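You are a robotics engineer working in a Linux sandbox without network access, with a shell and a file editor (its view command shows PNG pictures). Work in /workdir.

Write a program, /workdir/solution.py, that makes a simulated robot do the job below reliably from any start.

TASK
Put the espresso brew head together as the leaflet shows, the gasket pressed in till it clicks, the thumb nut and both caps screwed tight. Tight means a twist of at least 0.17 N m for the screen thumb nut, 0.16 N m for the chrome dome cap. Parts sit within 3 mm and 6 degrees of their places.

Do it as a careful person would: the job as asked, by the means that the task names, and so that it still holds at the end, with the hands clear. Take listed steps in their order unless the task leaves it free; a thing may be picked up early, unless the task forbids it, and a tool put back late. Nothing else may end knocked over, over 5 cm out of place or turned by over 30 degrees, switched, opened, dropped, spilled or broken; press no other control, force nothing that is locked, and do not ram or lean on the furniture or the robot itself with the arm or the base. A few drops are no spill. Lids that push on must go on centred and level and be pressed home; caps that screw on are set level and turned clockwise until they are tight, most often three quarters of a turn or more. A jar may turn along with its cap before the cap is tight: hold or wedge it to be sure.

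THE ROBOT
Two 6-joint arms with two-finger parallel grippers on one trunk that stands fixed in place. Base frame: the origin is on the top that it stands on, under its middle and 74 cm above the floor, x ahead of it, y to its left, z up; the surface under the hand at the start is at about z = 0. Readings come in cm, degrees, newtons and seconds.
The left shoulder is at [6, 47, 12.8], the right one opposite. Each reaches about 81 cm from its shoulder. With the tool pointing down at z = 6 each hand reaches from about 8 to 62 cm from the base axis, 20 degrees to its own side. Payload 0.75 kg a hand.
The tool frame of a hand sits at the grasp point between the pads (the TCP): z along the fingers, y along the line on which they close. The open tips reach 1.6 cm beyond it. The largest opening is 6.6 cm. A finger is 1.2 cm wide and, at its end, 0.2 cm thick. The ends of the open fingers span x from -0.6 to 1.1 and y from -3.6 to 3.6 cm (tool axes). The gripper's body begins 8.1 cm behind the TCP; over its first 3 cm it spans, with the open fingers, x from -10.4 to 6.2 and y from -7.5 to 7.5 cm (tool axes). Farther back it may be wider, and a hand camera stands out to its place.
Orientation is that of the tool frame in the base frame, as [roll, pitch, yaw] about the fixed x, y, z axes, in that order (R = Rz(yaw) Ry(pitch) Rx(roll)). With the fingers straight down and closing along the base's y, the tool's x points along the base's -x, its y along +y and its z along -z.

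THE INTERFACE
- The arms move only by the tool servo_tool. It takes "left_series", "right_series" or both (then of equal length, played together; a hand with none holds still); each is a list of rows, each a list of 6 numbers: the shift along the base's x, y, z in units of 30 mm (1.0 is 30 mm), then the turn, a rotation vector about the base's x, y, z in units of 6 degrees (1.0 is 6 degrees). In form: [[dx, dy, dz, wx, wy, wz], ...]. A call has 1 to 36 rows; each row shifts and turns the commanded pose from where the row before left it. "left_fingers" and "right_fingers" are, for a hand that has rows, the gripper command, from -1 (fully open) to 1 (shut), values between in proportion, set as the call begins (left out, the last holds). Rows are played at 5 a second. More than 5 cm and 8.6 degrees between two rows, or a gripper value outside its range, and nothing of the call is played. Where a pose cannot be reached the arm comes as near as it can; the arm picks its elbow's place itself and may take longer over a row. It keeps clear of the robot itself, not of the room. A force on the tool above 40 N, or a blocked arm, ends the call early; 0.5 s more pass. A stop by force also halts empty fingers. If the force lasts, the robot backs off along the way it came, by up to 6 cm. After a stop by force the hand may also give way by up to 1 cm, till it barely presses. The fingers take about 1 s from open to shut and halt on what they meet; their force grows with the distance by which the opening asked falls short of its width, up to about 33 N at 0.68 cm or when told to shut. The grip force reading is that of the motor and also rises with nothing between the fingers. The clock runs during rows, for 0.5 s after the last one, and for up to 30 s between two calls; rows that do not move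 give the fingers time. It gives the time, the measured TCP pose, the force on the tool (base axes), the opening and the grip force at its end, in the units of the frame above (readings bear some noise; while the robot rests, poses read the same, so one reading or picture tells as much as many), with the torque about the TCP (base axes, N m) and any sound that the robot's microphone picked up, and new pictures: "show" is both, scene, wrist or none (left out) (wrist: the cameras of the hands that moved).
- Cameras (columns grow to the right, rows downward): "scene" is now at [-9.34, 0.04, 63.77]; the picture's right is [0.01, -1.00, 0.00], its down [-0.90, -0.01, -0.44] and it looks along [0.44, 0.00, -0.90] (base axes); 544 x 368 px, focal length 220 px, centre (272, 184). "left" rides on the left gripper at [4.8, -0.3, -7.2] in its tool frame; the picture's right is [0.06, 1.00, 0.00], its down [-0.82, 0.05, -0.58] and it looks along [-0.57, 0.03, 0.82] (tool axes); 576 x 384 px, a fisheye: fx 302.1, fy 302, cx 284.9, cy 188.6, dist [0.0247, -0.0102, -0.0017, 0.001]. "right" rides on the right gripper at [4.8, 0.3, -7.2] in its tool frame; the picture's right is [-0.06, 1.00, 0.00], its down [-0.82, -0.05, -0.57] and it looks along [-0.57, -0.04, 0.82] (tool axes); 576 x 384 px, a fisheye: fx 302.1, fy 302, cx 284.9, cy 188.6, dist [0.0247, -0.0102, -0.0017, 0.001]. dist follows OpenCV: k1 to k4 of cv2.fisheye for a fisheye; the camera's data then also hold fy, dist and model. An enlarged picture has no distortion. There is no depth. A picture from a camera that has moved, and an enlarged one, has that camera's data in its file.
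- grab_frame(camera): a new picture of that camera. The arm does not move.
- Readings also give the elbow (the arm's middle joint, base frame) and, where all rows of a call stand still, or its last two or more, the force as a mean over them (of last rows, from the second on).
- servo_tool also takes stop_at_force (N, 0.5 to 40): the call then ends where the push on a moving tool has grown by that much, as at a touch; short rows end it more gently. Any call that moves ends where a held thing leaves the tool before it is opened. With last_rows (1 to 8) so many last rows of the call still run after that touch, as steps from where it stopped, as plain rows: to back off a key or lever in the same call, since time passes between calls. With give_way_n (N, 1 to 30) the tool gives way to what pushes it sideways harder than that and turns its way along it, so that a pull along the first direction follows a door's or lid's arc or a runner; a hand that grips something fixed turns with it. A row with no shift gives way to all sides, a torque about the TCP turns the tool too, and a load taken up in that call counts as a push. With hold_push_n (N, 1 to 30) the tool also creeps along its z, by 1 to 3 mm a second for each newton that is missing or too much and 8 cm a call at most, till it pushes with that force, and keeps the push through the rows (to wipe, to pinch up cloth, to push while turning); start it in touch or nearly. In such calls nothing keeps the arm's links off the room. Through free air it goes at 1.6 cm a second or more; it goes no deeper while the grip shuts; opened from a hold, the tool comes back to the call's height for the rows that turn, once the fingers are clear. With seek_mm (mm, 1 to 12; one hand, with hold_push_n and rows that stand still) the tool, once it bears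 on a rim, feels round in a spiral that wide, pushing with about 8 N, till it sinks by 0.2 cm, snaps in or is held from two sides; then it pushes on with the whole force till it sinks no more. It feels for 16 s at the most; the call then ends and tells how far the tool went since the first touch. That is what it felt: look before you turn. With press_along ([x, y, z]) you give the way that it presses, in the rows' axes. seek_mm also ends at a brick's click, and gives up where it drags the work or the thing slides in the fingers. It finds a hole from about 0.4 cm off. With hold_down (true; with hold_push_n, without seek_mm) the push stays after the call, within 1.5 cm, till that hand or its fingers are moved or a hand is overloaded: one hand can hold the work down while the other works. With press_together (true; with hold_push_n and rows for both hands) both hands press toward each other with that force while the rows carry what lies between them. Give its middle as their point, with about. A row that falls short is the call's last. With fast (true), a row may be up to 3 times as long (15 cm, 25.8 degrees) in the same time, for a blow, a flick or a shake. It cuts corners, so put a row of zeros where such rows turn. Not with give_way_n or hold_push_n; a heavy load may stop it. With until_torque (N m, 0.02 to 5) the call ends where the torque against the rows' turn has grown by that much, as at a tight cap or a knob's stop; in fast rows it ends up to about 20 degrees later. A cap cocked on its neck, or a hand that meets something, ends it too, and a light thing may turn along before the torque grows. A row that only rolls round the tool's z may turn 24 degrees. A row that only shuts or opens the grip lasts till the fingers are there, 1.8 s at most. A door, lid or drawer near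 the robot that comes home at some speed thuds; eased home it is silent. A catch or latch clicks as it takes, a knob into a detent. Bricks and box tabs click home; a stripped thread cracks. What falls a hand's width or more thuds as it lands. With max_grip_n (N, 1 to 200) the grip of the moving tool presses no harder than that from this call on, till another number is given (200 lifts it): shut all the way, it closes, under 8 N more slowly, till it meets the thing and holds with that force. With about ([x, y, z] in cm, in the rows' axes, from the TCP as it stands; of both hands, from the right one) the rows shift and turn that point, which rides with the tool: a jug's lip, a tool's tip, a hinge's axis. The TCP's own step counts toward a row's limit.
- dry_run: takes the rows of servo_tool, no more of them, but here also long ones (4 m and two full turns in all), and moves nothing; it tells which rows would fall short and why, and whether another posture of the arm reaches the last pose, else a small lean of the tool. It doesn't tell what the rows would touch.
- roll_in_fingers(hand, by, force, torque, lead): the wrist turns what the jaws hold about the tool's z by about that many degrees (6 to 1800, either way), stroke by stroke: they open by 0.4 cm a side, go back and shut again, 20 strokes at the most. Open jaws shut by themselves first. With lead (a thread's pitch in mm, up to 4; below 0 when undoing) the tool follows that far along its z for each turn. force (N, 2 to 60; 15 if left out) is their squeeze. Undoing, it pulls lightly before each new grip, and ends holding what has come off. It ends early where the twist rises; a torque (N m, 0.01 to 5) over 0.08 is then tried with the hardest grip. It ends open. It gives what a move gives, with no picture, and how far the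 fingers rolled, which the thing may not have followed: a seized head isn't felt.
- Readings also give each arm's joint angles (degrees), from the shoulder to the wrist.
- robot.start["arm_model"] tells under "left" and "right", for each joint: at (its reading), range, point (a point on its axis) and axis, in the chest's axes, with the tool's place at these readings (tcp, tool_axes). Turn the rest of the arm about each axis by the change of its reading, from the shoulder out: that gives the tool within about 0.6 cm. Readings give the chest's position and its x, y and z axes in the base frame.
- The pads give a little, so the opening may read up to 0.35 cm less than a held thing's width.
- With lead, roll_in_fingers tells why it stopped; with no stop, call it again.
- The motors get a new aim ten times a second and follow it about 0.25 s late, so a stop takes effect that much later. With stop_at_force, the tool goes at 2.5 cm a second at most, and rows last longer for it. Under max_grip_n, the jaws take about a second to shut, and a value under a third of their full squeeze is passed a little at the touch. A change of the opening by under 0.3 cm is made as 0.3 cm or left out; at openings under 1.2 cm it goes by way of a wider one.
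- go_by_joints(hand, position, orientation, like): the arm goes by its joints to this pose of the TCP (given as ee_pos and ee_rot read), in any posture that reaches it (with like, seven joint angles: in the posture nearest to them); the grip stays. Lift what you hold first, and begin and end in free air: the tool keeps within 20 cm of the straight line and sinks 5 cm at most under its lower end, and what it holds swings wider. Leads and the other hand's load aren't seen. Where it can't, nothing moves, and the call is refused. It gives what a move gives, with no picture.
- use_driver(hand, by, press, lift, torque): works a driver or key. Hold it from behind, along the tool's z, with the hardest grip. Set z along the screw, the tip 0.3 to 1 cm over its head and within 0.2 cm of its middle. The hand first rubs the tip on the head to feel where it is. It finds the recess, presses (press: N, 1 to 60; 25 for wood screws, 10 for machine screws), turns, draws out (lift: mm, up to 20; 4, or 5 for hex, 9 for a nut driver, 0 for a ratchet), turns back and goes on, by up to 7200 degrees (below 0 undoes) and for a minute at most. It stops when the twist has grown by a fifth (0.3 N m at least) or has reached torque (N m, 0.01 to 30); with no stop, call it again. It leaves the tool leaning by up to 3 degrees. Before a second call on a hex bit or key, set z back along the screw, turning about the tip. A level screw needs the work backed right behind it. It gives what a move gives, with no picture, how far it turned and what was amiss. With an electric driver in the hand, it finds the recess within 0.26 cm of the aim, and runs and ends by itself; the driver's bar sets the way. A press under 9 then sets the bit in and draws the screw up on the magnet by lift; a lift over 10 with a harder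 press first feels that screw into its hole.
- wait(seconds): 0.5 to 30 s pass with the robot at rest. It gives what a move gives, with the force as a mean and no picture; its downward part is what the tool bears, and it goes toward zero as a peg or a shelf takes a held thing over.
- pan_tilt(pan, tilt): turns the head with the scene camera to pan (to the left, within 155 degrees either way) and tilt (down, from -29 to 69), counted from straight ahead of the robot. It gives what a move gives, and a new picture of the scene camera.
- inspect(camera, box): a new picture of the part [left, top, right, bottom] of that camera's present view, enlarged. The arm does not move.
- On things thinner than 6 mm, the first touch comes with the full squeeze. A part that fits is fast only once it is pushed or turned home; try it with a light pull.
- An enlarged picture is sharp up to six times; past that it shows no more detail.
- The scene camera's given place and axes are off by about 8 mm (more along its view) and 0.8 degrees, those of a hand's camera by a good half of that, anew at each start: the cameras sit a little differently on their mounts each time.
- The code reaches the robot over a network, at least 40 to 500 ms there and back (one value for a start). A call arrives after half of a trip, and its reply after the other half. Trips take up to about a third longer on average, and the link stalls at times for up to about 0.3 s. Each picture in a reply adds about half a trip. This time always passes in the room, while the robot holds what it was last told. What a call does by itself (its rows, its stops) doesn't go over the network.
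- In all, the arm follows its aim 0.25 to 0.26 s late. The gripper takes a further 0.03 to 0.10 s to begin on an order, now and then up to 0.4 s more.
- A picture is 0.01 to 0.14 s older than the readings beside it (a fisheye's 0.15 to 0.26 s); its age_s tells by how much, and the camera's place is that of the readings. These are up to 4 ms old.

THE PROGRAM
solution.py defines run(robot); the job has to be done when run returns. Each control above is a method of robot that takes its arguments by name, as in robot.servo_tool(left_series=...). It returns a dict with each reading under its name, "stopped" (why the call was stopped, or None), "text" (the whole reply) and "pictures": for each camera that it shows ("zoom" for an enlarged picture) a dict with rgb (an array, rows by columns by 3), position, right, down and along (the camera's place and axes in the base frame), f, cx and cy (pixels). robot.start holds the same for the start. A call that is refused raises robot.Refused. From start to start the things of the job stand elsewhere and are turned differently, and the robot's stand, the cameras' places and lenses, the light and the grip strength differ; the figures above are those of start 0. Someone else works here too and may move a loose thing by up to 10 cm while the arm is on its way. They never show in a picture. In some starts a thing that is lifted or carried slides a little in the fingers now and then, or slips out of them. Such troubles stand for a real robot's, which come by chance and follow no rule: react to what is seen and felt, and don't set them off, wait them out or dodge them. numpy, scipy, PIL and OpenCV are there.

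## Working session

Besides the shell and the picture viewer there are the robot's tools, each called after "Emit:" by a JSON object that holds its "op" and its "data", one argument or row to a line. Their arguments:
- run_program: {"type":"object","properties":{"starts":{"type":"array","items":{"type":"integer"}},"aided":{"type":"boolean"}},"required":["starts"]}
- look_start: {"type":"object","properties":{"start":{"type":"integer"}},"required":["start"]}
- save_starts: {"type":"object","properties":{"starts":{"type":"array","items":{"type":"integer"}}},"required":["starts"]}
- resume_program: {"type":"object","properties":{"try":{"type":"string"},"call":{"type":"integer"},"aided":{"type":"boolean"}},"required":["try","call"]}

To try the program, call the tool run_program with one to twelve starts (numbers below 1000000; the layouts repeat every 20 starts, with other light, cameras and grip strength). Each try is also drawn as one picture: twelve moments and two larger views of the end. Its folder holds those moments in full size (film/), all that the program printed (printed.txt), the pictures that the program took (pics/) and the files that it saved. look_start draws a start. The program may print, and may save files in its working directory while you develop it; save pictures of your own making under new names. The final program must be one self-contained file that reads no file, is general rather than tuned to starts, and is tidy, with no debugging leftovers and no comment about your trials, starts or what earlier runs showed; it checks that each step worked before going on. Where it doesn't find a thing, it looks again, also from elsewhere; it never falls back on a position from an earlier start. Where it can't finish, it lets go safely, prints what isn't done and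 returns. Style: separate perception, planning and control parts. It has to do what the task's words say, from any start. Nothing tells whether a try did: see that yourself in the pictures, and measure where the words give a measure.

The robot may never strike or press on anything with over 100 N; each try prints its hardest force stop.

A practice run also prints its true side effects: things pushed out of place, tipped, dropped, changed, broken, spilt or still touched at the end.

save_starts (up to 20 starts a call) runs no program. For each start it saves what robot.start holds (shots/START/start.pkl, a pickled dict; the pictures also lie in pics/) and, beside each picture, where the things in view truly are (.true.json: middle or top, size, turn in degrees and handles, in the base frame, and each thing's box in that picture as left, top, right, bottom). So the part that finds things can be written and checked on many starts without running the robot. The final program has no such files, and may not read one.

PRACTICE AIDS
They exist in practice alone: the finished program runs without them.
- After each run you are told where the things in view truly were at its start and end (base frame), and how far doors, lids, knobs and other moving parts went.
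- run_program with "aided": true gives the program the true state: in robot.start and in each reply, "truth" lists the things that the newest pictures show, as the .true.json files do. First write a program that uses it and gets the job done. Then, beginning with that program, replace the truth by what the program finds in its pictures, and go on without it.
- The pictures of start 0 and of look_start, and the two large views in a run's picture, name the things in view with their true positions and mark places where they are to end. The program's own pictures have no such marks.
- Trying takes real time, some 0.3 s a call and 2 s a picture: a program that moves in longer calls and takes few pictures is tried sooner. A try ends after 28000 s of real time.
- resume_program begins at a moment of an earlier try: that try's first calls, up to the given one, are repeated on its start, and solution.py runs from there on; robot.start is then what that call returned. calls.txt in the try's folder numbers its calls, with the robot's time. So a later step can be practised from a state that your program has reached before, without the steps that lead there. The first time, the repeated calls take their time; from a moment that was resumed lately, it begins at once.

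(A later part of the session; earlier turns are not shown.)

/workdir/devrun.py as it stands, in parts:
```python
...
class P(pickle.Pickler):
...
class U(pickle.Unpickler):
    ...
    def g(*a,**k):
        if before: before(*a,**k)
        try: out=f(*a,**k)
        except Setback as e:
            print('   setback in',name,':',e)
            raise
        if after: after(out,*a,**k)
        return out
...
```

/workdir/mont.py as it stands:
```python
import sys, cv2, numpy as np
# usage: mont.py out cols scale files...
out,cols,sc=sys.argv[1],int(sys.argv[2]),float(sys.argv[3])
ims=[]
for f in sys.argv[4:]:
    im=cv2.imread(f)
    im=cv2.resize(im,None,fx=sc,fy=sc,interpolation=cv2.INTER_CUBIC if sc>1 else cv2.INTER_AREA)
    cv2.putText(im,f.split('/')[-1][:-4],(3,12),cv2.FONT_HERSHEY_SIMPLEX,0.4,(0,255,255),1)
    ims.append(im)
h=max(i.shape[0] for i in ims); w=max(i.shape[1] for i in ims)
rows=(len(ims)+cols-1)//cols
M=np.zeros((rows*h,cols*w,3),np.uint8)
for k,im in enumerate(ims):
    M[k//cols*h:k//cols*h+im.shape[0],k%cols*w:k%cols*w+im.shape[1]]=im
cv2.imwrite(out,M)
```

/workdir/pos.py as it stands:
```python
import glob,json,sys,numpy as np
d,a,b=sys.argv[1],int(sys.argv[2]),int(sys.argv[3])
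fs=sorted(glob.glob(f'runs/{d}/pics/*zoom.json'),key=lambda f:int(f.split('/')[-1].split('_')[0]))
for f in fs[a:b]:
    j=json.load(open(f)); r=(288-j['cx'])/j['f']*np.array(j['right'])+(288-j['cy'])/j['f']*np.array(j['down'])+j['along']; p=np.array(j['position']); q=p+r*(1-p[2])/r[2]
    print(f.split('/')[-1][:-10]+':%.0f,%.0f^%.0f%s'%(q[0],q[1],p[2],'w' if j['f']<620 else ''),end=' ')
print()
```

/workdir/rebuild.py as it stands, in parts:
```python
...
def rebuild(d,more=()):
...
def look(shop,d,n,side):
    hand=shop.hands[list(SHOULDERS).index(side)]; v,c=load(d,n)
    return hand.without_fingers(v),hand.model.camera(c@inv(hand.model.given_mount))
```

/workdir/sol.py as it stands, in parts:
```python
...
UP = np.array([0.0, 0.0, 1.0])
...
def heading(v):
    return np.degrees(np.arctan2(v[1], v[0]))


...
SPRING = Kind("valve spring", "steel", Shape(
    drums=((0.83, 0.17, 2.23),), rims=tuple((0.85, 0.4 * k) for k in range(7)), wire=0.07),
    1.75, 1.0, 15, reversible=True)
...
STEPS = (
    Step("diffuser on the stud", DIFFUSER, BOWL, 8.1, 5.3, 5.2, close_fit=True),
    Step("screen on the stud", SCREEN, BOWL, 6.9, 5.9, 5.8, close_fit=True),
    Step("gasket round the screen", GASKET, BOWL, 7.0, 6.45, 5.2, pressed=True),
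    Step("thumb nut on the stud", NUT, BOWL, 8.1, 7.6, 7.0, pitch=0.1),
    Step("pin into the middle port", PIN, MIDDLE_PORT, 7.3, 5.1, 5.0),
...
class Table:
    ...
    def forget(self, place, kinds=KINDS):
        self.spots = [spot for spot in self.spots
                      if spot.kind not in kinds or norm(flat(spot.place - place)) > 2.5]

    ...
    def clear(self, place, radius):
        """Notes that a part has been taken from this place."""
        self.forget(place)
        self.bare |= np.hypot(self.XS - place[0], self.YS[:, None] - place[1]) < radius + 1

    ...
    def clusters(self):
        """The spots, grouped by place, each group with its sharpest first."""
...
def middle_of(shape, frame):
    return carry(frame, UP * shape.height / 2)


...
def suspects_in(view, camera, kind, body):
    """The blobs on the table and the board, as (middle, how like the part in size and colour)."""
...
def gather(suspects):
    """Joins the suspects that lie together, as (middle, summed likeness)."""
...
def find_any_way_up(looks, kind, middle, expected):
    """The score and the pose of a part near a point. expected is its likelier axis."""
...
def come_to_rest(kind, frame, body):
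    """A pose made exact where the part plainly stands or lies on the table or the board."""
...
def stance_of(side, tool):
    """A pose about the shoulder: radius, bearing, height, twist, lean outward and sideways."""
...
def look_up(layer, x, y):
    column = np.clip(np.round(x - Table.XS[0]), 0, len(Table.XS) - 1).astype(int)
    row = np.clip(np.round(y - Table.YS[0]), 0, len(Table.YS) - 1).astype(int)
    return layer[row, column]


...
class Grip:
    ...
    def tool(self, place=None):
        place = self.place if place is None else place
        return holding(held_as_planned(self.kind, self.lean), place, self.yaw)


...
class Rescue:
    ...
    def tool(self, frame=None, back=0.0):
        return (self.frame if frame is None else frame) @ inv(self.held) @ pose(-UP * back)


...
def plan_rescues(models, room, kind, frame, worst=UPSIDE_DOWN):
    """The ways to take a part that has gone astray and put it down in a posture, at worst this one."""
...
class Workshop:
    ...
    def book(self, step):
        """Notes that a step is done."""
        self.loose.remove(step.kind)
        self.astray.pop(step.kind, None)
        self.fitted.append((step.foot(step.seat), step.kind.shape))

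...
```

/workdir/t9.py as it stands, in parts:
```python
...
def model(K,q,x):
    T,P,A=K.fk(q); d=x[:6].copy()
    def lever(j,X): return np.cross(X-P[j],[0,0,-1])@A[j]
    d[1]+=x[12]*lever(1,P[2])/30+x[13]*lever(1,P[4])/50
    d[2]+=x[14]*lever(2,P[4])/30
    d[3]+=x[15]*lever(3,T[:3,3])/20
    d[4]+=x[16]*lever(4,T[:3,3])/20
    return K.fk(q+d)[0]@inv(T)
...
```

Emit:
{"op": "run_program", "data": {
  "starts": [140,141,142,143,144,145,146,147,148,149,150,151]
}}

```text
start 140: the program ran to its end; ended at 1834 s after 974 calls; force stops 0; side effects: none; picture: runs/077_start140/film.png
truly, at the start (base frame, cm): brew head body middle [20.9, 5.8, 4.1], turned -103.0 degrees; brass diffuser middle [26.0, 27.3, 0.8], turned -55.0 degrees; shower screen middle [1.2, 27.9, 0.6], turned -77.0 degrees; brass valve pin middle [32.6, -4.3, 2.0], turned 72.0 degrees; valve spring middle [36.5, -27.5, 1.2], turned 90.0 degrees; blue jet filter middle [23.2, -25.7, 2.0], turned 155.0 degrees; group gasket middle [35.5, 37.5, 0.8], turned -24.0 degrees; screen thumb nut middle [7.7, 6.9, 0.7], turned 90.0 degrees; chrome dome cap middle [30.9, -24.3, 1.7], turned -39.0 degrees; chrome dome cap middle [11.4, -16.0, 1.7], turned 17.0 degrees; leaflet middle [51.6, 5.0, 13.3], turned -101.0 degrees
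truly, at the end (base frame, cm): brew head body middle [20.9, 5.8, 4.1], turned -103.0 degrees; brass diffuser middle [22.2, 11.2, 6.0], turned -75.0 degrees; shower screen middle [22.1, 11.2, 6.4], turned 4.0 degrees; brass valve pin middle [20.4, 3.7, 7.0], turned 27.0 degrees; valve spring middle [20.4, 3.7, 7.8], turned 152.0 degrees; blue jet filter middle [19.1, -2.0, 7.0], turned 174.0 degrees; group gasket middle [22.1, 11.2, 6.0], turned -119.0 degrees; screen thumb nut middle [22.1, 11.2, 7.7], turned 109.0 degrees; chrome dome cap middle [20.4, 3.7, 8.3], turned -2.0 degrees; chrome dome cap middle [19.1, -2.0, 8.3], turned -30.0 degrees
Setback: the valve spring is not where it was seen.
Setback: the valve spring is not where it was seen.
Setback: the valve spring is not where it was seen.
Setback: the valve spring is not where it was seen.
Setback: the valve spring is not where it was seen.
Setback: the valve spring has gone astray.
Setback: the arm did not get there.
Setback: the arm did not get there.
Setback: the arm did not get there.
Setback: the arm did not get there.
Setback: the arm did not get there.
The brew head is put together.

start 141: the program ran to its end; ended at 1399 s after 824 calls; force stops 0; side effects: none; picture: runs/077_start141/film.png
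truly, at the start (base frame, cm): brew head body middle [28.9, -9.1, 4.1], turned -23.0 degrees; brass diffuser middle [12.6, 12.3, 0.8], turned 28.0 degrees; shower screen middle [43.8, 7.7, 0.6], turned 149.0 degrees; brass valve pin middle [10.8, -33.9, 2.0], turned 17.0 degrees; valve spring middle [42.9, -23.8, 1.2], turned 167.0 degrees; blue jet filter middle [6.4, -11.6, 2.0], turned -175.0 degrees; group gasket middle [28.5, 30.6, 0.8], turned 39.0 degrees; screen thumb nut middle [29.9, 17.2, 0.7], turned -101.0 degrees; chrome dome cap middle [16.7, -25.2, 1.7], turned 174.0 degrees; chrome dome cap middle [27.9, -24.3, 1.7], turned -143.0 degrees; leaflet middle [59.9, -18.3, 13.3], turned -95.0 degrees
truly, at the end (base frame, cm): brew head body middle [28.6, -9.5, 4.1], turned -22.0 degrees; brass diffuser middle [23.5, -7.4, 6.0], turned 9.0 degrees; shower screen middle [23.6, -7.4, 6.4], turned 179.0 degrees; valve spring middle [30.6, -10.4, 7.8], turned 87.0 degrees; group gasket middle [23.6, -7.4, 6.0], turned 154.0 degrees; screen thumb nut middle [23.6, -7.4, 7.7], turned -106.0 degrees; chrome dome cap middle [36.0, -12.5, 8.3], turned -158.0 degrees; chrome dome cap middle [30.7, -10.3, 8.3], turned -119.0 degrees
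Setback: the shower screen is not where it was seen.
Setback: the shower screen is not where it was seen.
Setback: the jet filter has gone astray.
The brew head is put together.

start 142: the program ran to its end; ended at 1195 s after 664 calls; force stops 0; side effects: none; picture: runs/077_start142/film.png
truly, at the start (base frame, cm): brew head body middle [29.2, -5.3, 4.1], turned -132.0 degrees; brass diffuser middle [9.8, 10.2, 0.8], turned 113.0 degrees; shower screen middle [27.1, 21.5, 0.6], turned -47.0 degrees; brass valve pin middle [20.7, -41.0, 2.0], turned -132.0 degrees; valve spring middle [13.1, -25.6, 1.2], turned -179.0 degrees; blue jet filter middle [13.4, -18.4, 2.0], turned 157.0 degrees; group gasket middle [34.4, 32.2, 0.8], turned 67.0 degrees; screen thumb nut middle [15.4, 21.2, 0.7], turned 10.0 degrees; chrome dome cap middle [30.0, -26.9, 1.7], turned 52.0 degrees; chrome dome cap middle [8.1, -31.3, 1.7], turned 15.0 degrees; leaflet middle [59.0, -5.9, 13.3], turned -97.0 degrees
truly, at the end (base frame, cm): brew head body middle [29.1, -4.9, 4.1], turned -130.0 degrees; brass diffuser middle [32.6, -0.7, 6.0], turned 89.0 degrees; shower screen middle [32.6, -0.8, 6.4], turned -56.0 degrees; blue jet filter middle [23.9, -11.1, 7.0], turned 144.0 degrees; group gasket middle [32.6, -0.7, 6.0], turned 60.0 degrees; screen thumb nut middle [32.6, -0.7, 7.7], turned 33.0 degrees; chrome dome cap middle [27.7, -6.6, 8.3], turned 65.0 degrees; chrome dome cap middle [23.9, -11.1, 8.3], turned 32.0 degrees
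Setback: the dome cap is not where it was seen.
Setback: the dome cap is not where it was seen.
The brew head is put together.

start 143: the program ran to its end; ended at 1164 s after 647 calls; force stops 0; side effects: none; picture: runs/077_start143/film.png
truly, at the start (base frame, cm): brew head body middle [23.5, -1.2, 4.1], turned 24.0 degrees; brass diffuser middle [44.9, 22.2, 0.8], turned -90.0 degrees; shower screen middle [23.0, 29.9, 0.6], turned -40.0 degrees; brass valve pin middle [47.9, -28.8, 2.0], turned -157.0 degrees; valve spring middle [41.2, -19.4, 1.2], turned -130.0 degrees; blue jet filter middle [47.6, -10.7, 2.0], turned -165.0 degrees; group gasket middle [35.8, 28.6, 0.8], turned -96.0 degrees; screen thumb nut middle [37.1, 17.3, 0.7], turned 180.0 degrees; chrome dome cap middle [30.1, -39.8, 1.7], turned -47.0 degrees; chrome dome cap middle [19.7, -21.8, 1.7], turned 76.0 degrees; leaflet middle [63.3, -9.9, 13.3], turned -91.0 degrees
truly, at the end (base frame, cm): brew head body middle [23.0, -0.6, 4.1], turned 20.0 degrees; brass diffuser middle [17.8, -2.5, 6.0], turned -139.0 degrees; shower screen middle [17.8, -2.5, 6.4], turned -75.0 degrees; brass valve pin middle [25.1, 0.2, 7.0], turned 127.0 degrees; valve spring middle [25.1, 0.2, 7.8], turned -102.0 degrees; group gasket middle [17.8, -2.4, 6.0], turned -148.0 degrees; screen thumb nut middle [17.8, -2.4, 7.7], turned 133.0 degrees; chrome dome cap middle [25.1, 0.1, 8.3], turned 4.0 degrees; chrome dome cap middle [30.5, 2.1, 8.3], turned 114.0 degrees
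The brew head is put together.

start 144: the program ran to its end; ended at 1229 s after 658 calls; force stops 0; side effects: none; picture: runs/077_start144/film.png
truly, at the start (base frame, cm): brew head body middle [28.8, -11.0, 4.1], turned -90.0 degrees; brass diffuser middle [38.2, 23.6, 0.8], turned -8.0 degrees; shower screen middle [22.6, 23.8, 0.6], turned -63.0 degrees; brass valve pin middle [48.0, -33.7, 2.0], turned 158.0 degrees; valve spring middle [41.9, -30.5, 1.2], turned 25.0 degrees; blue jet filter middle [12.0, -26.3, 2.0], turned 121.0 degrees; group gasket middle [27.3, 11.8, 0.8], turned 114.0 degrees; screen thumb nut middle [10.8, -0.5, 0.7], turned -118.0 degrees; chrome dome cap middle [40.7, -9.0, 1.7], turned 116.0 degrees; chrome dome cap middle [35.8, -40.5, 1.7], turned -115.0 degrees; leaflet middle [58.9, -4.5, 13.3], turned -103.0 degrees
truly, at the end (base frame, cm): brew head body middle [28.6, -11.1, 4.1], turned -89.0 degrees; brass diffuser middle [28.5, -5.6, 6.0], turned -80.0 degrees; shower screen middle [28.5, -5.6, 6.4], turned -30.0 degrees; valve spring middle [28.7, -13.4, 7.8], turned 88.0 degrees; group gasket middle [28.5, -5.6, 6.0], turned 178.0 degrees; screen thumb nut middle [28.5, -5.6, 7.7], turned 145.0 degrees; chrome dome cap middle [28.7, -19.1, 8.3], turned 50.0 degrees; chrome dome cap middle [28.6, -13.3, 8.3], turned -65.0 degrees
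Setback: the arm does not get there.
The brew head is put together.

start 145: the program ran to its end; ended at 1308 s after 762 calls; force stops 0; side effects: none; picture: runs/077_start145/film.png
truly, at the start (base frame, cm): brew head body middle [42.4, 0.9, 4.1], turned -91.0 degrees; brass diffuser middle [38.2, 29.3, 0.8], turned 83.0 degrees; shower screen middle [20.1, 35.2, 0.6], turned -149.0 degrees; brass valve pin middle [39.0, -36.6, 2.0], turned 63.0 degrees; valve spring middle [12.5, -35.9, 1.2], turned -20.0 degrees; blue jet filter middle [22.4, -16.1, 2.0], turned -85.0 degrees; group gasket middle [23.8, 21.1, 0.8], turned 71.0 degrees; screen thumb nut middle [59.9, 15.8, 0.7], turned -101.0 degrees; chrome dome cap middle [26.7, -10.2, 1.7], turned 116.0 degrees; chrome dome cap middle [44.1, -17.3, 1.7], turned 5.0 degrees; leaflet middle [66.4, -12.2, 13.3], turned -75.0 degrees
truly, at the end (base frame, cm): brew head body middle [42.0, 0.6, 4.1], turned -92.0 degrees; brass diffuser middle [42.1, 6.1, 6.0], turned 62.0 degrees; shower screen middle [42.1, 6.1, 6.4], turned -141.0 degrees; brass valve pin middle [42.0, -1.5, 7.0], turned 95.0 degrees; blue jet filter middle [41.8, -7.4, 7.0], turned -100.0 degrees; group gasket middle [42.1, 6.1, 6.0], turned -177.0 degrees; screen thumb nut middle [42.1, 6.1, 7.7], turned 52.0 degrees; chrome dome cap middle [41.8, -7.4, 8.3], turned -176.0 degrees; chrome dome cap middle [41.9, -1.6, 8.3], turned -44.0 degrees
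Setback: the dome cap is not where it was seen.
The brew head is put together.

start 146: the program ran to its end; ended at 1326 s after 708 calls; force stops 0; side effects: none; picture: runs/077_start146/film.png
truly, at the start (base frame, cm): brew head body middle [31.7, -7.0, 4.1], turned -163.0 degrees; brass diffuser middle [15.1, 15.0, 0.8], turned 171.0 degrees; shower screen middle [42.8, 29.3, 0.6], turned 96.0 degrees; brass valve pin middle [17.8, -40.6, 2.0], turned -107.0 degrees; valve spring middle [13.8, -25.6, 1.2], turned 176.0 degrees; blue jet filter middle [23.2, -41.3, 2.0], turned -85.0 degrees; group gasket middle [29.2, 9.6, 0.8], turned -57.0 degrees; screen thumb nut middle [32.3, 21.7, 0.7], turned 98.0 degrees; chrome dome cap middle [37.8, -32.9, 1.7], turned 132.0 degrees; chrome dome cap middle [10.0, -2.4, 1.7], turned -20.0 degrees; leaflet middle [58.7, -11.2, 13.3], turned -87.0 degrees
truly, at the end (base frame, cm): brew head body middle [31.6, -7.5, 4.1], turned -165.0 degrees; brass diffuser middle [37.0, -6.1, 6.0], turned 67.0 degrees; shower screen middle [37.0, -6.1, 6.4], turned -1.0 degrees; brass valve pin middle [29.5, -8.0, 7.0], turned -85.0 degrees; valve spring middle [11.3, -20.9, 0.8], turned -161.0 degrees; blue jet filter middle [23.2, -41.3, 2.0], turned -85.0 degrees; group gasket middle [37.0, -6.1, 6.0], turned -122.0 degrees; screen thumb nut middle [37.0, -6.1, 7.7], turned 3.0 degrees; chrome dome cap middle [37.8, -32.9, 1.7], turned 132.0 degrees; chrome dome cap middle [10.0, -2.4, 1.7], turned -20.0 degrees
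Setback: the brass diffuser has gone astray.
Setback: the brass diffuser has gone astray.
Setback: the valve pin has gone astray.
Setback: the valve spring has gone astray.
Stopped at 'spring over the pin': the valve spring lies where no hand can take it.
Not done: spring over the pin; filter into the end port; cap on the middle port; cap on the end port

start 147: the program ran to its end; ended at 1332 s after 771 calls; force stops 0; side effects: none; picture: runs/077_start147/film.png
truly, at the start (base frame, cm): brew head body middle [33.6, -6.9, 4.1], turned 96.0 degrees; brass diffuser middle [15.1, 22.7, 0.8], turned 6.0 degrees; shower screen middle [36.0, 42.9, 0.6], turned 163.0 degrees; brass valve pin middle [15.1, -20.5, 2.0], turned -22.0 degrees; valve spring middle [32.1, -23.3, 1.2], turned -82.0 degrees; blue jet filter middle [16.9, -9.3, 2.0], turned -18.0 degrees; group gasket middle [33.7, 34.6, 0.8], turned -45.0 degrees; screen thumb nut middle [28.8, 20.5, 0.7], turned 131.0 degrees; chrome dome cap middle [15.9, -32.4, 1.7], turned -94.0 degrees; chrome dome cap middle [17.8, 3.4, 1.7], turned -34.0 degrees; leaflet middle [60.5, 10.3, 13.3], turned -90.0 degrees
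truly, at the end (base frame, cm): brew head body middle [33.5, -7.0, 4.1], turned 95.0 degrees; brass diffuser middle [34.0, -12.4, 6.0], turned -20.0 degrees; shower screen middle [34.0, -12.4, 6.4], turned 77.0 degrees; valve spring middle [33.3, -4.8, 7.8], turned -96.0 degrees; blue jet filter middle [32.7, 1.0, 7.0], turned -45.0 degrees; group gasket middle [34.0, -12.4, 6.0], turned 169.0 degrees; screen thumb nut middle [34.0, -12.4, 7.7], turned 84.0 degrees; chrome dome cap middle [33.3, -4.8, 8.3], turned -90.0 degrees; chrome dome cap middle [32.7, 1.0, 8.3], turned 42.0 degrees
The brew head is put together.

start 148: the program ran to its end; ended at 1413 s after 668 calls; force stops 0; side effects: none; picture: runs/077_start148/film.png
truly, at the start (base frame, cm): brew head body middle [36.7, -13.2, 4.1], turned 86.0 degrees; brass diffuser middle [20.0, 9.8, 0.8], turned 34.0 degrees; shower screen middle [41.8, 25.0, 0.6], turned 131.0 degrees; brass valve pin middle [27.2, -40.8, 2.0], turned -176.0 degrees; valve spring middle [19.1, -12.2, 1.2], turned -105.0 degrees; blue jet filter middle [27.7, -29.2, 2.0], turned 49.0 degrees; group gasket middle [35.0, 11.0, 0.8], turned 164.0 degrees; screen thumb nut middle [10.2, 10.7, 0.7], turned 29.0 degrees; chrome dome cap middle [21.7, -5.4, 1.7], turned -129.0 degrees; chrome dome cap middle [28.8, -46.5, 1.7], turned 1.0 degrees; leaflet middle [57.6, -15.6, 13.3], turned -85.0 degrees
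truly, at the end (base frame, cm): brew head body middle [36.7, -13.2, 4.1], turned 86.0 degrees; brass diffuser middle [36.2, -18.7, 6.0], turned 150.0 degrees; shower screen middle [36.3, -18.7, 6.4], turned 82.0 degrees; valve spring middle [36.8, -11.1, 7.8], turned -135.0 degrees; blue jet filter middle [37.2, -5.3, 7.0], turned 63.0 degrees; group gasket middle [36.2, -18.7, 6.0], turned 110.0 degrees; screen thumb nut middle [36.2, -18.7, 7.7], turned -30.0 degrees; chrome dome cap middle [37.3, -5.3, 8.3], turned -109.0 degrees; chrome dome cap middle [36.8, -11.0, 8.3], turned 52.0 degrees
The brew head is put together.

start 149: the program ran to its end; ended at 1373 s after 823 calls; force stops 0; side effects: none; picture: runs/077_start149/film.png
truly, at the start (base frame, cm): brew head body middle [33.2, 1.8, 4.1], turned 2.0 degrees; brass diffuser middle [17.2, 21.2, 0.8], turned -33.0 degrees; shower screen middle [25.2, 25.4, 0.6], turned -83.0 degrees; brass valve pin middle [28.5, -9.4, 2.0], turned 37.0 degrees; valve spring middle [42.0, -10.3, 1.2], turned 39.0 degrees; blue jet filter middle [40.9, -32.7, 2.0], turned 130.0 degrees; group gasket middle [13.6, 1.3, 0.8], turned -156.0 degrees; screen thumb nut middle [39.7, 22.5, 0.7], turned -98.0 degrees; chrome dome cap middle [30.1, -31.4, 1.7], turned -54.0 degrees; chrome dome cap middle [45.9, -20.4, 1.7], turned -36.0 degrees; leaflet middle [61.5, 5.6, 13.3], turned -95.0 degrees
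truly, at the end (base frame, cm): brew head body middle [33.0, 3.0, 4.1], turned 4.0 degrees; brass diffuser middle [27.5, 2.6, 6.0], turned -27.0 degrees; shower screen middle [27.5, 2.6, 6.4], turned -98.0 degrees; brass valve pin middle [35.2, 3.1, 7.0], turned 41.0 degrees; valve spring middle [35.2, 3.1, 7.8], turned 136.0 degrees; blue jet filter middle [41.0, 3.5, 7.0], turned 164.0 degrees; group gasket middle [27.5, 2.7, 6.0], turned -141.0 degrees; screen thumb nut middle [27.5, 2.7, 7.7], turned -155.0 degrees; chrome dome cap middle [41.0, 3.5, 8.3], turned -33.0 degrees; chrome dome cap middle [35.2, 3.1, 8.3], turned 87.0 degrees
Setback: the valve spring is not where it was seen.
Setback: the dome cap could not be gripped on its thread.
The brew head is put together.

start 150: the program ran to its end; ended at 1406 s after 642 calls; force stops 0; side effects: none; picture: runs/077_start150/film.png
truly, at the start (base frame, cm): brew head body middle [22.6, 2.8, 4.1], turned -103.0 degrees; brass diffuser middle [22.6, 26.2, 0.8], turned -162.0 degrees; shower screen middle [15.1, 24.4, 0.6], turned -108.0 degrees; brass valve pin middle [28.7, -34.2, 2.0], turned 132.0 degrees; valve spring middle [27.6, -24.9, 1.2], turned -178.0 degrees; blue jet filter middle [32.8, -15.2, 2.0], turned 18.0 degrees; group gasket middle [41.6, 39.8, 0.8], turned -68.0 degrees; chrome dome cap middle [42.7, -36.9, 1.7], turned 42.0 degrees; chrome dome cap middle [5.6, -21.8, 1.7], turned 85.0 degrees; leaflet middle [60.9, 9.5, 13.3], turned -86.0 degrees
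truly, at the end (base frame, cm): brew head body middle [22.6, 2.9, 4.1], turned -103.0 degrees; brass diffuser middle [23.8, 8.3, 6.0], turned -174.0 degrees; shower screen middle [23.8, 8.2, 6.4], turned -75.0 degrees; brass valve pin middle [22.1, 0.8, 7.0], turned 174.0 degrees; valve spring middle [22.1, 0.8, 7.8], turned -110.0 degrees; blue jet filter middle [20.8, -4.9, 7.0], turned 38.0 degrees; group gasket middle [23.8, 8.2, 6.0], turned 26.0 degrees; chrome dome cap middle [22.1, 0.7, 8.3], turned 97.0 degrees; chrome dome cap middle [20.8, -4.9, 8.3], turned 158.0 degrees
The brew head is put together.

start 151: the program ran to its end; ended at 1134 s after 608 calls; force stops 0; side effects: none; picture: runs/077_start151/film.png
truly, at the start (base frame, cm): brew head body middle [27.8, -0.7, 4.1], turned -2.0 degrees; brass diffuser middle [5.8, 21.6, 0.8], turned 27.0 degrees; shower screen middle [33.6, 32.6, 0.6], turned 30.0 degrees; brass valve pin middle [3.8, -14.7, 2.0], turned 13.0 degrees; valve spring middle [33.5, -44.2, 1.2], turned 122.0 degrees; blue jet filter middle [37.4, -13.9, 2.0], turned 141.0 degrees; group gasket middle [27.3, 12.7, 0.8], turned -135.0 degrees; screen thumb nut middle [11.5, 4.5, 0.7], turned 24.0 degrees; chrome dome cap middle [13.4, -21.5, 1.7], turned 108.0 degrees; chrome dome cap middle [32.9, -29.3, 1.7], turned -153.0 degrees; leaflet middle [57.5, -5.9, 13.3], turned -93.0 degrees
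truly, at the end (base frame, cm): brew head body middle [27.5, 0.0, 4.1], turned -7.0 degrees; shower screen middle [22.1, 0.7, 6.4], turned -17.0 degrees; blue jet filter middle [35.4, -1.0, 7.0], turned 152.0 degrees; group gasket middle [22.0, 0.7, 6.0], turned -168.0 degrees; screen thumb nut middle [22.0, 0.7, 7.7], turned -1.0 degrees; chrome dome cap middle [35.4, -1.0, 8.3], turned 93.0 degrees; chrome dome cap middle [29.7, -0.3, 8.3], turned -125.0 degrees
The brew head is put together.
```

```bash
cd /workdir; python3 pos.py 077_start146 -14 999; tail -40 runs/077_start146/calls.txt | awk '{printf "%s:%s:%s ",$1,$2,substr($4,1,5)} END{print ""}'; P=runs/077_start146/pics; python3 mont.py /tmp/m.png 4 0.5 $(ls $P | grep zoom.png | sort -n | tail -8 | sed "s|^|$P/|"); sed -n 1,125p src/b_things.py
```

```text
683:17,-27^30w 688:13,-25^30w 693:15,-24^16 698:16,-24^17 705:15,-23^16 711:15,-24^14 714:15,-24^11 723:11,-19^13 740:13,-23^30w 745:15,-21^30w 750:11,-20^30w 755:12,-21^17 760:13,-21^17 766:11,-20^16 
669:1250.0:servo 670:1251.6:servo 671:1253.1:servo 672:1254.2:servo 673:1255.9:servo 674:1257.4:servo 675:1259.2:servo 676:1259.5:dry_r 677:1259.9:dry_r 678:1262.8:servo 679:1264.6:servo 680:1264.8:inspe 681:1265.4:dry_r 682:1265.9:dry_r 683:1270.7:servo 684:1272.0:servo 685:1272.2:inspe 686:1272.9:dry_r 687:1273.4:dry_r 688:1281.2:servo 689:1282.5:servo 690:1282.8:inspe 691:1283.4:dry_r 692:1283.9:dry_r 693:1289.0:servo 694:1290.4:servo 695:1290.6:inspe 696:1291.2:dry_r 697:1291.5:dry_r 698:1296.9:servo 699:1298.3:servo 700:1298.5:inspe 701:1299.2:dry_r 702:1299.7:dry_r 703:1307.7:servo 704:1308.8:servo 705:1310.1:servo 706:1310.3:inspe 707:1319.2:dry_r 708:1325.8:servo 


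# ======================================================================================
# The things
# ======================================================================================


@dataclass(frozen=True)
class Shape:
    """A round thing that stands on z = 0."""
    drums: tuple    # (radius, bottom, top) of the cylinders that make up its outside
    rims: tuple     # (radius, height) of its sharp circles
    foot: tuple = ()        # those at its lower end
    wire: float = 0.0       # the radius of the wire, if it is a coil
    ribbed: bool = False    # along its first cylinder

    @property
    def radius(self):
        return max(radius for radius, _, _ in self.drums)

    @property
    def height(self):
        return max([top for _, _, top in self.drums] + [z for _, z in self.rims])


# The body's frame lies on the table under the middle of its board, x from bowl to flange.
BOARD = np.array([11.95, 6.45, 1.58])   # half length, half width, height of the upper edge
BOWL, MIDDLE_PORT, END_PORT = (np.array([x, 0.0, 0.0]) for x in (-5.5, 2.2, 8.0))
NECK = ((1.2, 6.5, 7.17),)
NECK_RIMS = ((1.6, 6.38), (1.52, 6.5), (1.2, 7.17), (1.09, 7.3))
BODY = (
    (BOWL, Shape(((3.6, 4.4, 5.59),), ((3.6, 5.59), (3.53, 5.7), (2.93, 5.7), (2.84, 5.59)))),
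    (BOWL, Shape(((0.3, 5.6, 8.1),), ())),
    (MIDDLE_PORT, Shape(NECK, NECK_RIMS + ((1.05, 7.3), (0.93, 7.17)))),
    (END_PORT, Shape(NECK, NECK_RIMS + ((0.83, 7.3), (0.73, 7.17)))),
)
BOARD_TOP = 1.8
# The lowest and highest corners of the trunk, the flange and the clamps.
BODY_BOXES = (((-5.5, -1.85, 0), (10.8, 1.85, 5.3)), ((10.5, -3.0, 0), (11.5, 3.0, 6.3)),
              ((4.3, -4.3, 0), (6.3, 4.3, 2.6)))
HEAD_BLOCK = ((-9.1, -3.6, 0), (11.5, 3.6, 9))


def body_posts(fitted):
    """The bowl, the stud, the ports and the parts fitted to them, as (place, radius, top)."""
    return [(BOWL, 3.6, 5.7), (BOWL, 0.6, 8.1), (MIDDLE_PORT, 1.8, 7.3), (END_PORT, 1.8, 7.3),
            *((place, shape.radius, place[2] + shape.height) for place, shape in fitted)]


@dataclass(frozen=True)
class Kind:
    """A kind of part, and how it is gripped."""
    name: str
    colour: str
    shape: Shape
    width: float            # between the fingers
    depth: float            # of the fingertips under its top
    force: float            # N
    axis: tuple = (0.25, 0.0)   # where its axis passes the fingertips, in the tool's x and y
    reversible: bool = False    # the same either way up
    droop: float = 0.0          # the slope of its axis when it lies


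DIFFUSER = Kind("brass diffuser", "brass", Shape(
    drums=((2.0, 0.12, 1.46),),
    rims=((2.0, 1.46), (1.9, 1.6), (0.435, 1.6), (0.355, 1.42)),
    foot=((2.0, 0.12), (1.9, 0.0), (0.435, 0.0))), 4.0, 0.9, 25)
SCREEN = Kind("shower screen", "steel", Shape(
    drums=((2.2, 0.05, 1.12),),
    rims=((2.2, 1.12), (2.165, 1.2), (0.375, 1.22)),
    foot=((2.2, 0.05), (2.05, 0.0))), 4.4, 0.7, 25)
GASKET = Kind("group gasket", "red", Shape(
    drums=((2.8, 0.12, 1.36),),
    rims=((2.8, 1.36), (2.7, 1.5), (2.365, 1.48), (2.265, 1.37)),
    foot=((2.8, 0.12), (2.7, 0.0), (2.365, 0.02))), 0.55, 0.6, 12, (0.25, -2.53))
NUT = Kind("thumb nut", "brass", Shape(
    drums=((0.66, 0.05, 0.45), (1.19, 0.45, 1.32)),
    rims=((1.2, 1.32), (1.125, 1.4), (0.407, 1.4), (0.333, 1.32)),
    foot=((1.19, 0.47), (0.66, 0.04), (0.39, 0.0))), 2.4, 0.9, 25, (0.05, 0.0))
PIN = Kind("valve pin", "brass", Shape(
    drums=((0.9, 0.35, 1.6), (0.6, 1.6, 3.84)),
    rims=((0.9, 1.6), (0.6, 3.84), (0.45, 4.0)),
    foot=((0.9, 0.35), (0.65, 0.0))), 1.2, 1.2, 25, droop=0.14)
SPRING = Kind("valve spring", "steel", Shape(
    drums=((0.83, 0.17, 2.23),), rims=tuple((0.85, 0.4 * k) for k in range(7)), wire=0.07),
    1.75, 1.0, 15, reversible=True)
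FILTER = Kind("jet filter", "blue", Shape(
    drums=((0.7, 0.1, 3.89),),
    rims=((0.7, 2.75), (0.7, 3.89), (0.6, 4.0)),
    foot=((0.7, 0.1), (0.6, 0.0))), 1.4, 1.1, 15)
CAP = Kind("dome cap", "steel", Shape(
    drums=((1.59, 0.1, 2.61), (1.4, 2.61, 3.1)),
    rims=((1.6, 2.61), (1.55, 2.73), (1.4, 3.1)),
    foot=((1.59, 0.1), (1.5, 0.0), (1.25, 0.0)), ribbed=True), 3.2, 1.8, 25, (0.05, 0.0))
KINDS = (DIFFUSER, SCREEN, GASKET, NUT, PIN, SPRING, FILTER, CAP)


@dataclass(frozen=True, eq=False)
class Step:
    """A step of the leaflet. The heights are those of the part's foot."""
    text: str
    kind: Kind
    site: np.ndarray
    entry: float        # where it first has to fit
    let_go: float       # down to where the fingers take it
    seat: float         # where it ends
    close_fit: bool = False
    pressed: bool = False
    pitch: float = 0.0  # of its thread

    def foot(self, height):
        return self.site + UP * height


STEPS = (
    Step("diffuser on the stud", DIFFUSER, BOWL, 8.1, 5.3, 5.2, close_fit=True),
    Step("screen on the stud", SCREEN, BOWL, 6.9, 5.9, 5.8, close_fit=True),
    Step("gasket round the screen", GASKET, BOWL, 7.0, 6.45, 5.2, pressed=True),
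    Step("thumb nut on the stud", NUT, BOWL, 8.1, 7.6, 7.0, pitch=0.1),
    Step("pin into the middle port", PIN, MIDDLE_PORT, 7.3, 5.1, 5.0),
    Step("spring over the pin", SPRING, MIDDLE_PORT, 9.0, 6.8, 6.6),
    Step("filter into the end port", FILTER, END_PORT, 7.3, 5.1, 5.0),
    Step("cap on the middle port", CAP, MIDDLE_PORT, 9.0, 7.1, 6.6, pitch=0.15),
    Step("cap on the end port", CAP, END_PORT, 9.0, 7.1, 6.6, pitch=0.15),
)
```

View /tmp/m.png

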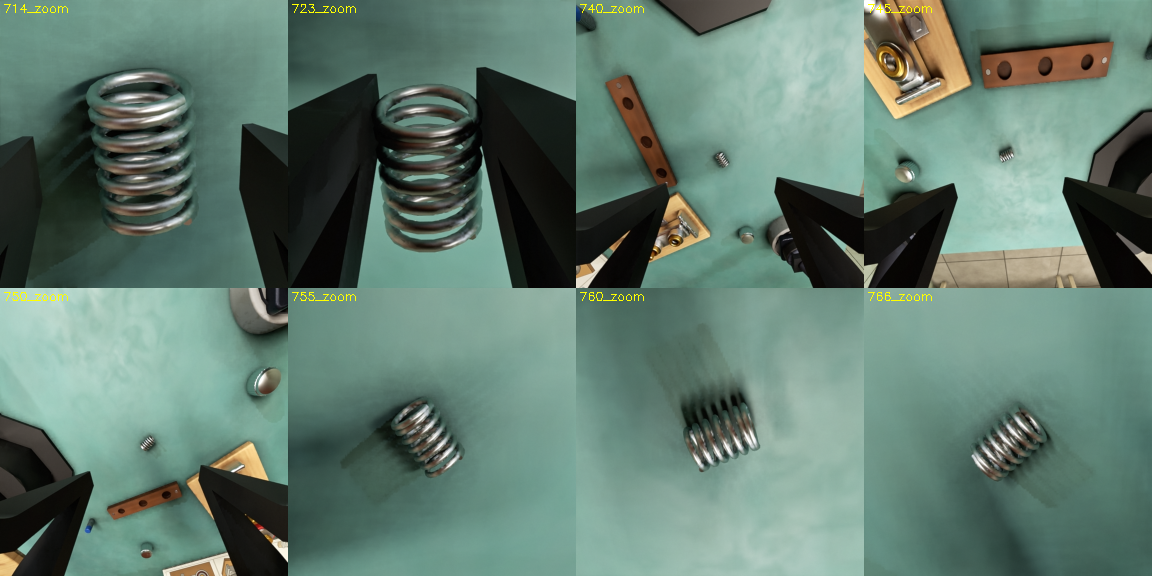

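Emit:
{"op": "save_starts", "data": {
  "starts": [140,146,149]
}}

```text
shots/140: start.pkl, pics/000_scene.true.json, pics/000_right.true.json, pics/000_left.true.json
shots/146: start.pkl, pics/000_scene.true.json, pics/000_right.true.json, pics/000_left.true.json
shots/149: start.pkl, pics/000_scene.true.json, pics/000_right.true.json, pics/000_left.true.json
```

```bash
cd /workdir && cat > tmp/off146.py <<'EOF'
from rebuild import *
d='077_start146'; shop=rebuild(d); print(shop.body[:3,3],heading(shop.body[:3,0]),len(shop.sightings))
for s in STEPS[:5]: shop.book(s)
hand=shop.hands[1]
print([(g[0].kind.name,g[0].place.round(0)) for g in shop.table.clusters()])
for p in ((15.1,15),(42.8,29.3),(29.2,9.6),(32.3,21.7),(17.8,-40.6),(13.8,-25.6)): shop.table.clear(np.r_[p,0],1)
devrun.P(open('tmp/ck146.pkl','wb')).dump((shop,706))
looks=[]
for n in (755,760,766):
    v,c=look(shop,d,n,'right'); looks.append((v,c))
seen=[]
for n in (740,745,750):
    v,c=look(shop,d,n,'right'); seen+=suspects_in(v,c,SPRING,shop.body)
sus=gather(seen); print([(p.round(1).tolist(),round(l,2)) for p,l in sus])
p=min((p for p,l in sus),key=lambda p:norm(p-[11,-21,1]))
s,f=find_any_way_up(looks,SPRING,p,UP); print(s,middle_of(SPRING.shape,f),f[:3,2]); f=come_to_rest(SPRING,f,shop.body); print(middle_of(SPRING.shape,f),f[:3,2])
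shop.table.forget(middle_of(SPRING.shape,f))
room=shop.room(closely=True)
rs=sorted(plan_rescues(shop.models,room,SPRING,f),key=lambda r:r.cost); print(len(rs))
for r in rs[:5]: print(r.cost,r.model.side,r.posture,r.width,stance_of(r.model.side,r.tool()))
print(look_up(room.to_clutter,*f[:2,3]))
EOF
python3 tmp/off146.py
```

```text
[31.52 -6.67  0.  ] -163.06236112900933 13
[('group gasket', array([29., 10.,  0.])), ('shower screen', array([43., 30.,  0.])), ('thumb nut', array([32., 22.,  0.])), ('valve pin', array([ 18., -40.,   0.])), ('dome cap', array([ 38., -32.,   0.])), ('valve spring', array([ 14., -25.,   0.])), ('brass diffuser', array([15., 15.,  0.])), ('jet filter', array([ 23., -41.,   0.])), ('valve spring', array([19., 15.,  0.])), ('dome cap', array([10., -3.,  0.])), ('valve spring', array([-15.,  27.,   0.])), ('valve spring', array([ 59., -32.,   0.])), ('brass diffuser', array([2., 4., 0.])), ('shower screen', array([ 23., -26.,   0.])), ('valve spring', array([ -5., -43.,   0.])), ('valve pin', array([5., 2., 0.])), ('valve spring', array([73., 22.,  0.])), ('dome cap', array([75., 50.,  0.])), ('dome cap', array([ 1., -4.,  0.])), ('thumb nut', array([58., 12.,  0.])), ('shower screen', array([ 53., -24.,   0.])), ('dome cap', array([ 2., -1.,  0.])), ('shower screen', array([52., 10.,  0.])), ('shower screen', array([51., -6.,  0.])), ('thumb nut', array([32.,  1.,  0.])), ('valve pin', array([5., 5., 0.]))]
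[([9.5, -1.9, 1.1], np.float64(3.93)), ([11.1, -20.7, 1.1], np.float64(5.79)), ([5.2, 1.2, 1.1], np.float64(1.17)), ([28.7, -7.5, 2.9], np.float64(1.86)), ([39.1, -33.2, 1.1], np.float64(1.42)), ([27.0, -11.7, 2.9], np.float64(0.79)), ([3.3, -47.9, 1.1], np.float64(0.66)), ([11.8, -2.7, 1.1], np.float64(1.11)), ([22.6, -9.5, 2.9], np.float64(0.44)), ([5.4, -45.6, 1.1], np.float64(0.29)), ([21.1, -7.2, 2.9], np.float64(0.29)), ([24.2, -42.6, 1.1], np.float64(0.58)), ([25.3, -6.5, 2.9], np.float64(0.63)), ([-14.1, -8.5, 1.1], np.float64(0.14)), ([31.3, -4.3, 2.9], np.float64(0.07)), ([22.4, -21.4, 1.1], np.float64(0.07))]
1.4300138225866026 [ 11.18 -20.7    0.09] [ 0.37 -0.92 -0.09]
[ 11.18 -20.7    0.85] [ 0.38 -0.93  0.  ]
190
2.606398630721902 right 0 1.66 [25.65 77.15  1.9  34.94 39.34 27.5 ]
3.762540449224609 right 0 1.66 [25.71 77.25  1.96 34.85 36.11 25.15]
3.763106848574809 left 0 1.66 [ 66.63 -85.97   1.96  18.08  41.83  13.65]
4.060286506399323 right 0 1.66 [25.59 77.06  1.85 35.04 42.57 29.86]
6.060310506531401 right 0 1.66 [26.58 78.55  1.85 33.55 43.33 28.74]
10.0
```

```bash
cd /workdir && python3 pos.py 077_start140 50 135
```

```text
265:24,15^18 278:24,15^18 291:24,15^18 306:24,15^18 318:24,15^18 329:24,15^18 341:24,15^18 366:24,13^21w 367:24,10^21 375:33,-5^16w 376:32,-4^16 379:32,-4^14 385:32,-4^12 388:20,9^22 389:20,5^22w 408:20,4^20w 409:20,6^20 415:36,-27^16w 416:36,-27^16 419:36,-27^12 425:-20,-25^16w 426:-21,-25^16 436:-17,39^16w 441:-19,33^16w 442:-20,34^16 448:-19,41^16w 449:-20,41^16 454:-19,36^16w 455:-20,36^16 460:-16,35^30w 465:-20,36^30w 471:-17,33^31w 487:-16,35^31w 492:-19,36^30w 497:-18,33^31w 513:-16,35^30w 518:-19,37^29w 523:-18,33^30w 539:-16,35^30w 544:-19,37^29w 550:-18,33^30w 565:-16,35^30w 571:-19,37^30w 576:-18,33^30w 592:-16,35^31w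 597:-19,37^30w 602:-18,33^30w 607:1,5^22 612:-0,5^17 617:1,5^18 623:-28,33^17 628:-29,34^16 634:-28,33^17 639:-39,37^17 644:-39,37^16 650:-39,36^17 657:31,38^42w 662:20,21^41w 667:34,17^39w 672:44,26^39w 679:30,-33^41w 684:16,-18^40w 689:31,-13^38w 695:43,-21^39w 702:-3,11^15 707:-4,10^16 713:-3,10^17 720:43,-26^17 726:44,-27^17 732:44,-25^17 737:42,-26^16w 738:43,-26^16 741:43,-26^12 748:43,-26^10 751:20,10^22 752:20,4^22w 763:20,9^21 764:20,4^21w 788:20,4^21w 789:20,7^21 794:22,-26^16w 795:22,-25^16 798:23,-25^13 804:23,-25^12 807:19,3^23 
```

```bash
cd /workdir && P=runs/077_start140/pics; python3 mont.py /tmp/m.png 6 0.37 $(for n in 415 416 419 425 426 436 441 442 448 455 460 607 623 679 702 720 737 738; do ls $P/${n}_*zoom.png; done); grep -c . runs/077_start140/calls.txt; sed -n '405,480p' runs/077_start140/calls.txt | awk '{printf "%s:%s:%s ",$1,$2,substr($4,1,3)} END{print ""}'
```

```text
974
405:734.7:ser 406:734.8:ins 407:735.1:ins 408:735.6:dry 409:735.8:dry 410:738.2:ser 411:739.9:ser 412:740.0:ins 413:740.5:dry 414:740.8:dry 415:745.5:ser 416:746.7:ser 417:746.9:ins 418:747.5:dry 419:748.0:dry 420:755.7:ser 421:757.0:ser 422:757.1:ins 423:758.5:dry 424:759.7:dry 425:767.7:ser 426:775.3:ser 427:775.8:dry 428:776.2:dry 429:778.2:ser 430:778.7:dry 431:779.7:dry 432:780.6:dry 433:788.6:ser 434:796.4:ser 435:797.4:ser 436:798.7:ser 437:798.8:ins 438:799.3:dry 439:799.7:dry 440:804.4:ser 441:805.6:ser 442:805.7:ins 443:806.4:dry 444:806.8:dry 445:814.5:ser 446:815.8:ser 447:815.9:ins 448:817.2:dry 449:818.5:dry 450:826.6:ser 451:834.2:ser 452:834.6:dry 453:835.1:dry 454:837.0:ser 455:837.5:dry 456:838.4:dry 457:839.4:dry 458:847.5:ser 459:855.4:ser 460:856.6:ser 461:857.8:ser 462:858.0:ins 463:858.5:dry 464:858.9:dry 465:863.5:ser 466:864.8:ser 467:864.9:ins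 468:865.6:dry 469:866.1:dry 470:873.8:ser 471:875.0:ser 472:875.1:ins 473:876.5:dry 474:877.8:dry 475:885.9:ser 476:893.4:ser 477:893.9:dry 478:894.4:dry 479:896.3:ser 480:896.8:dry 
```

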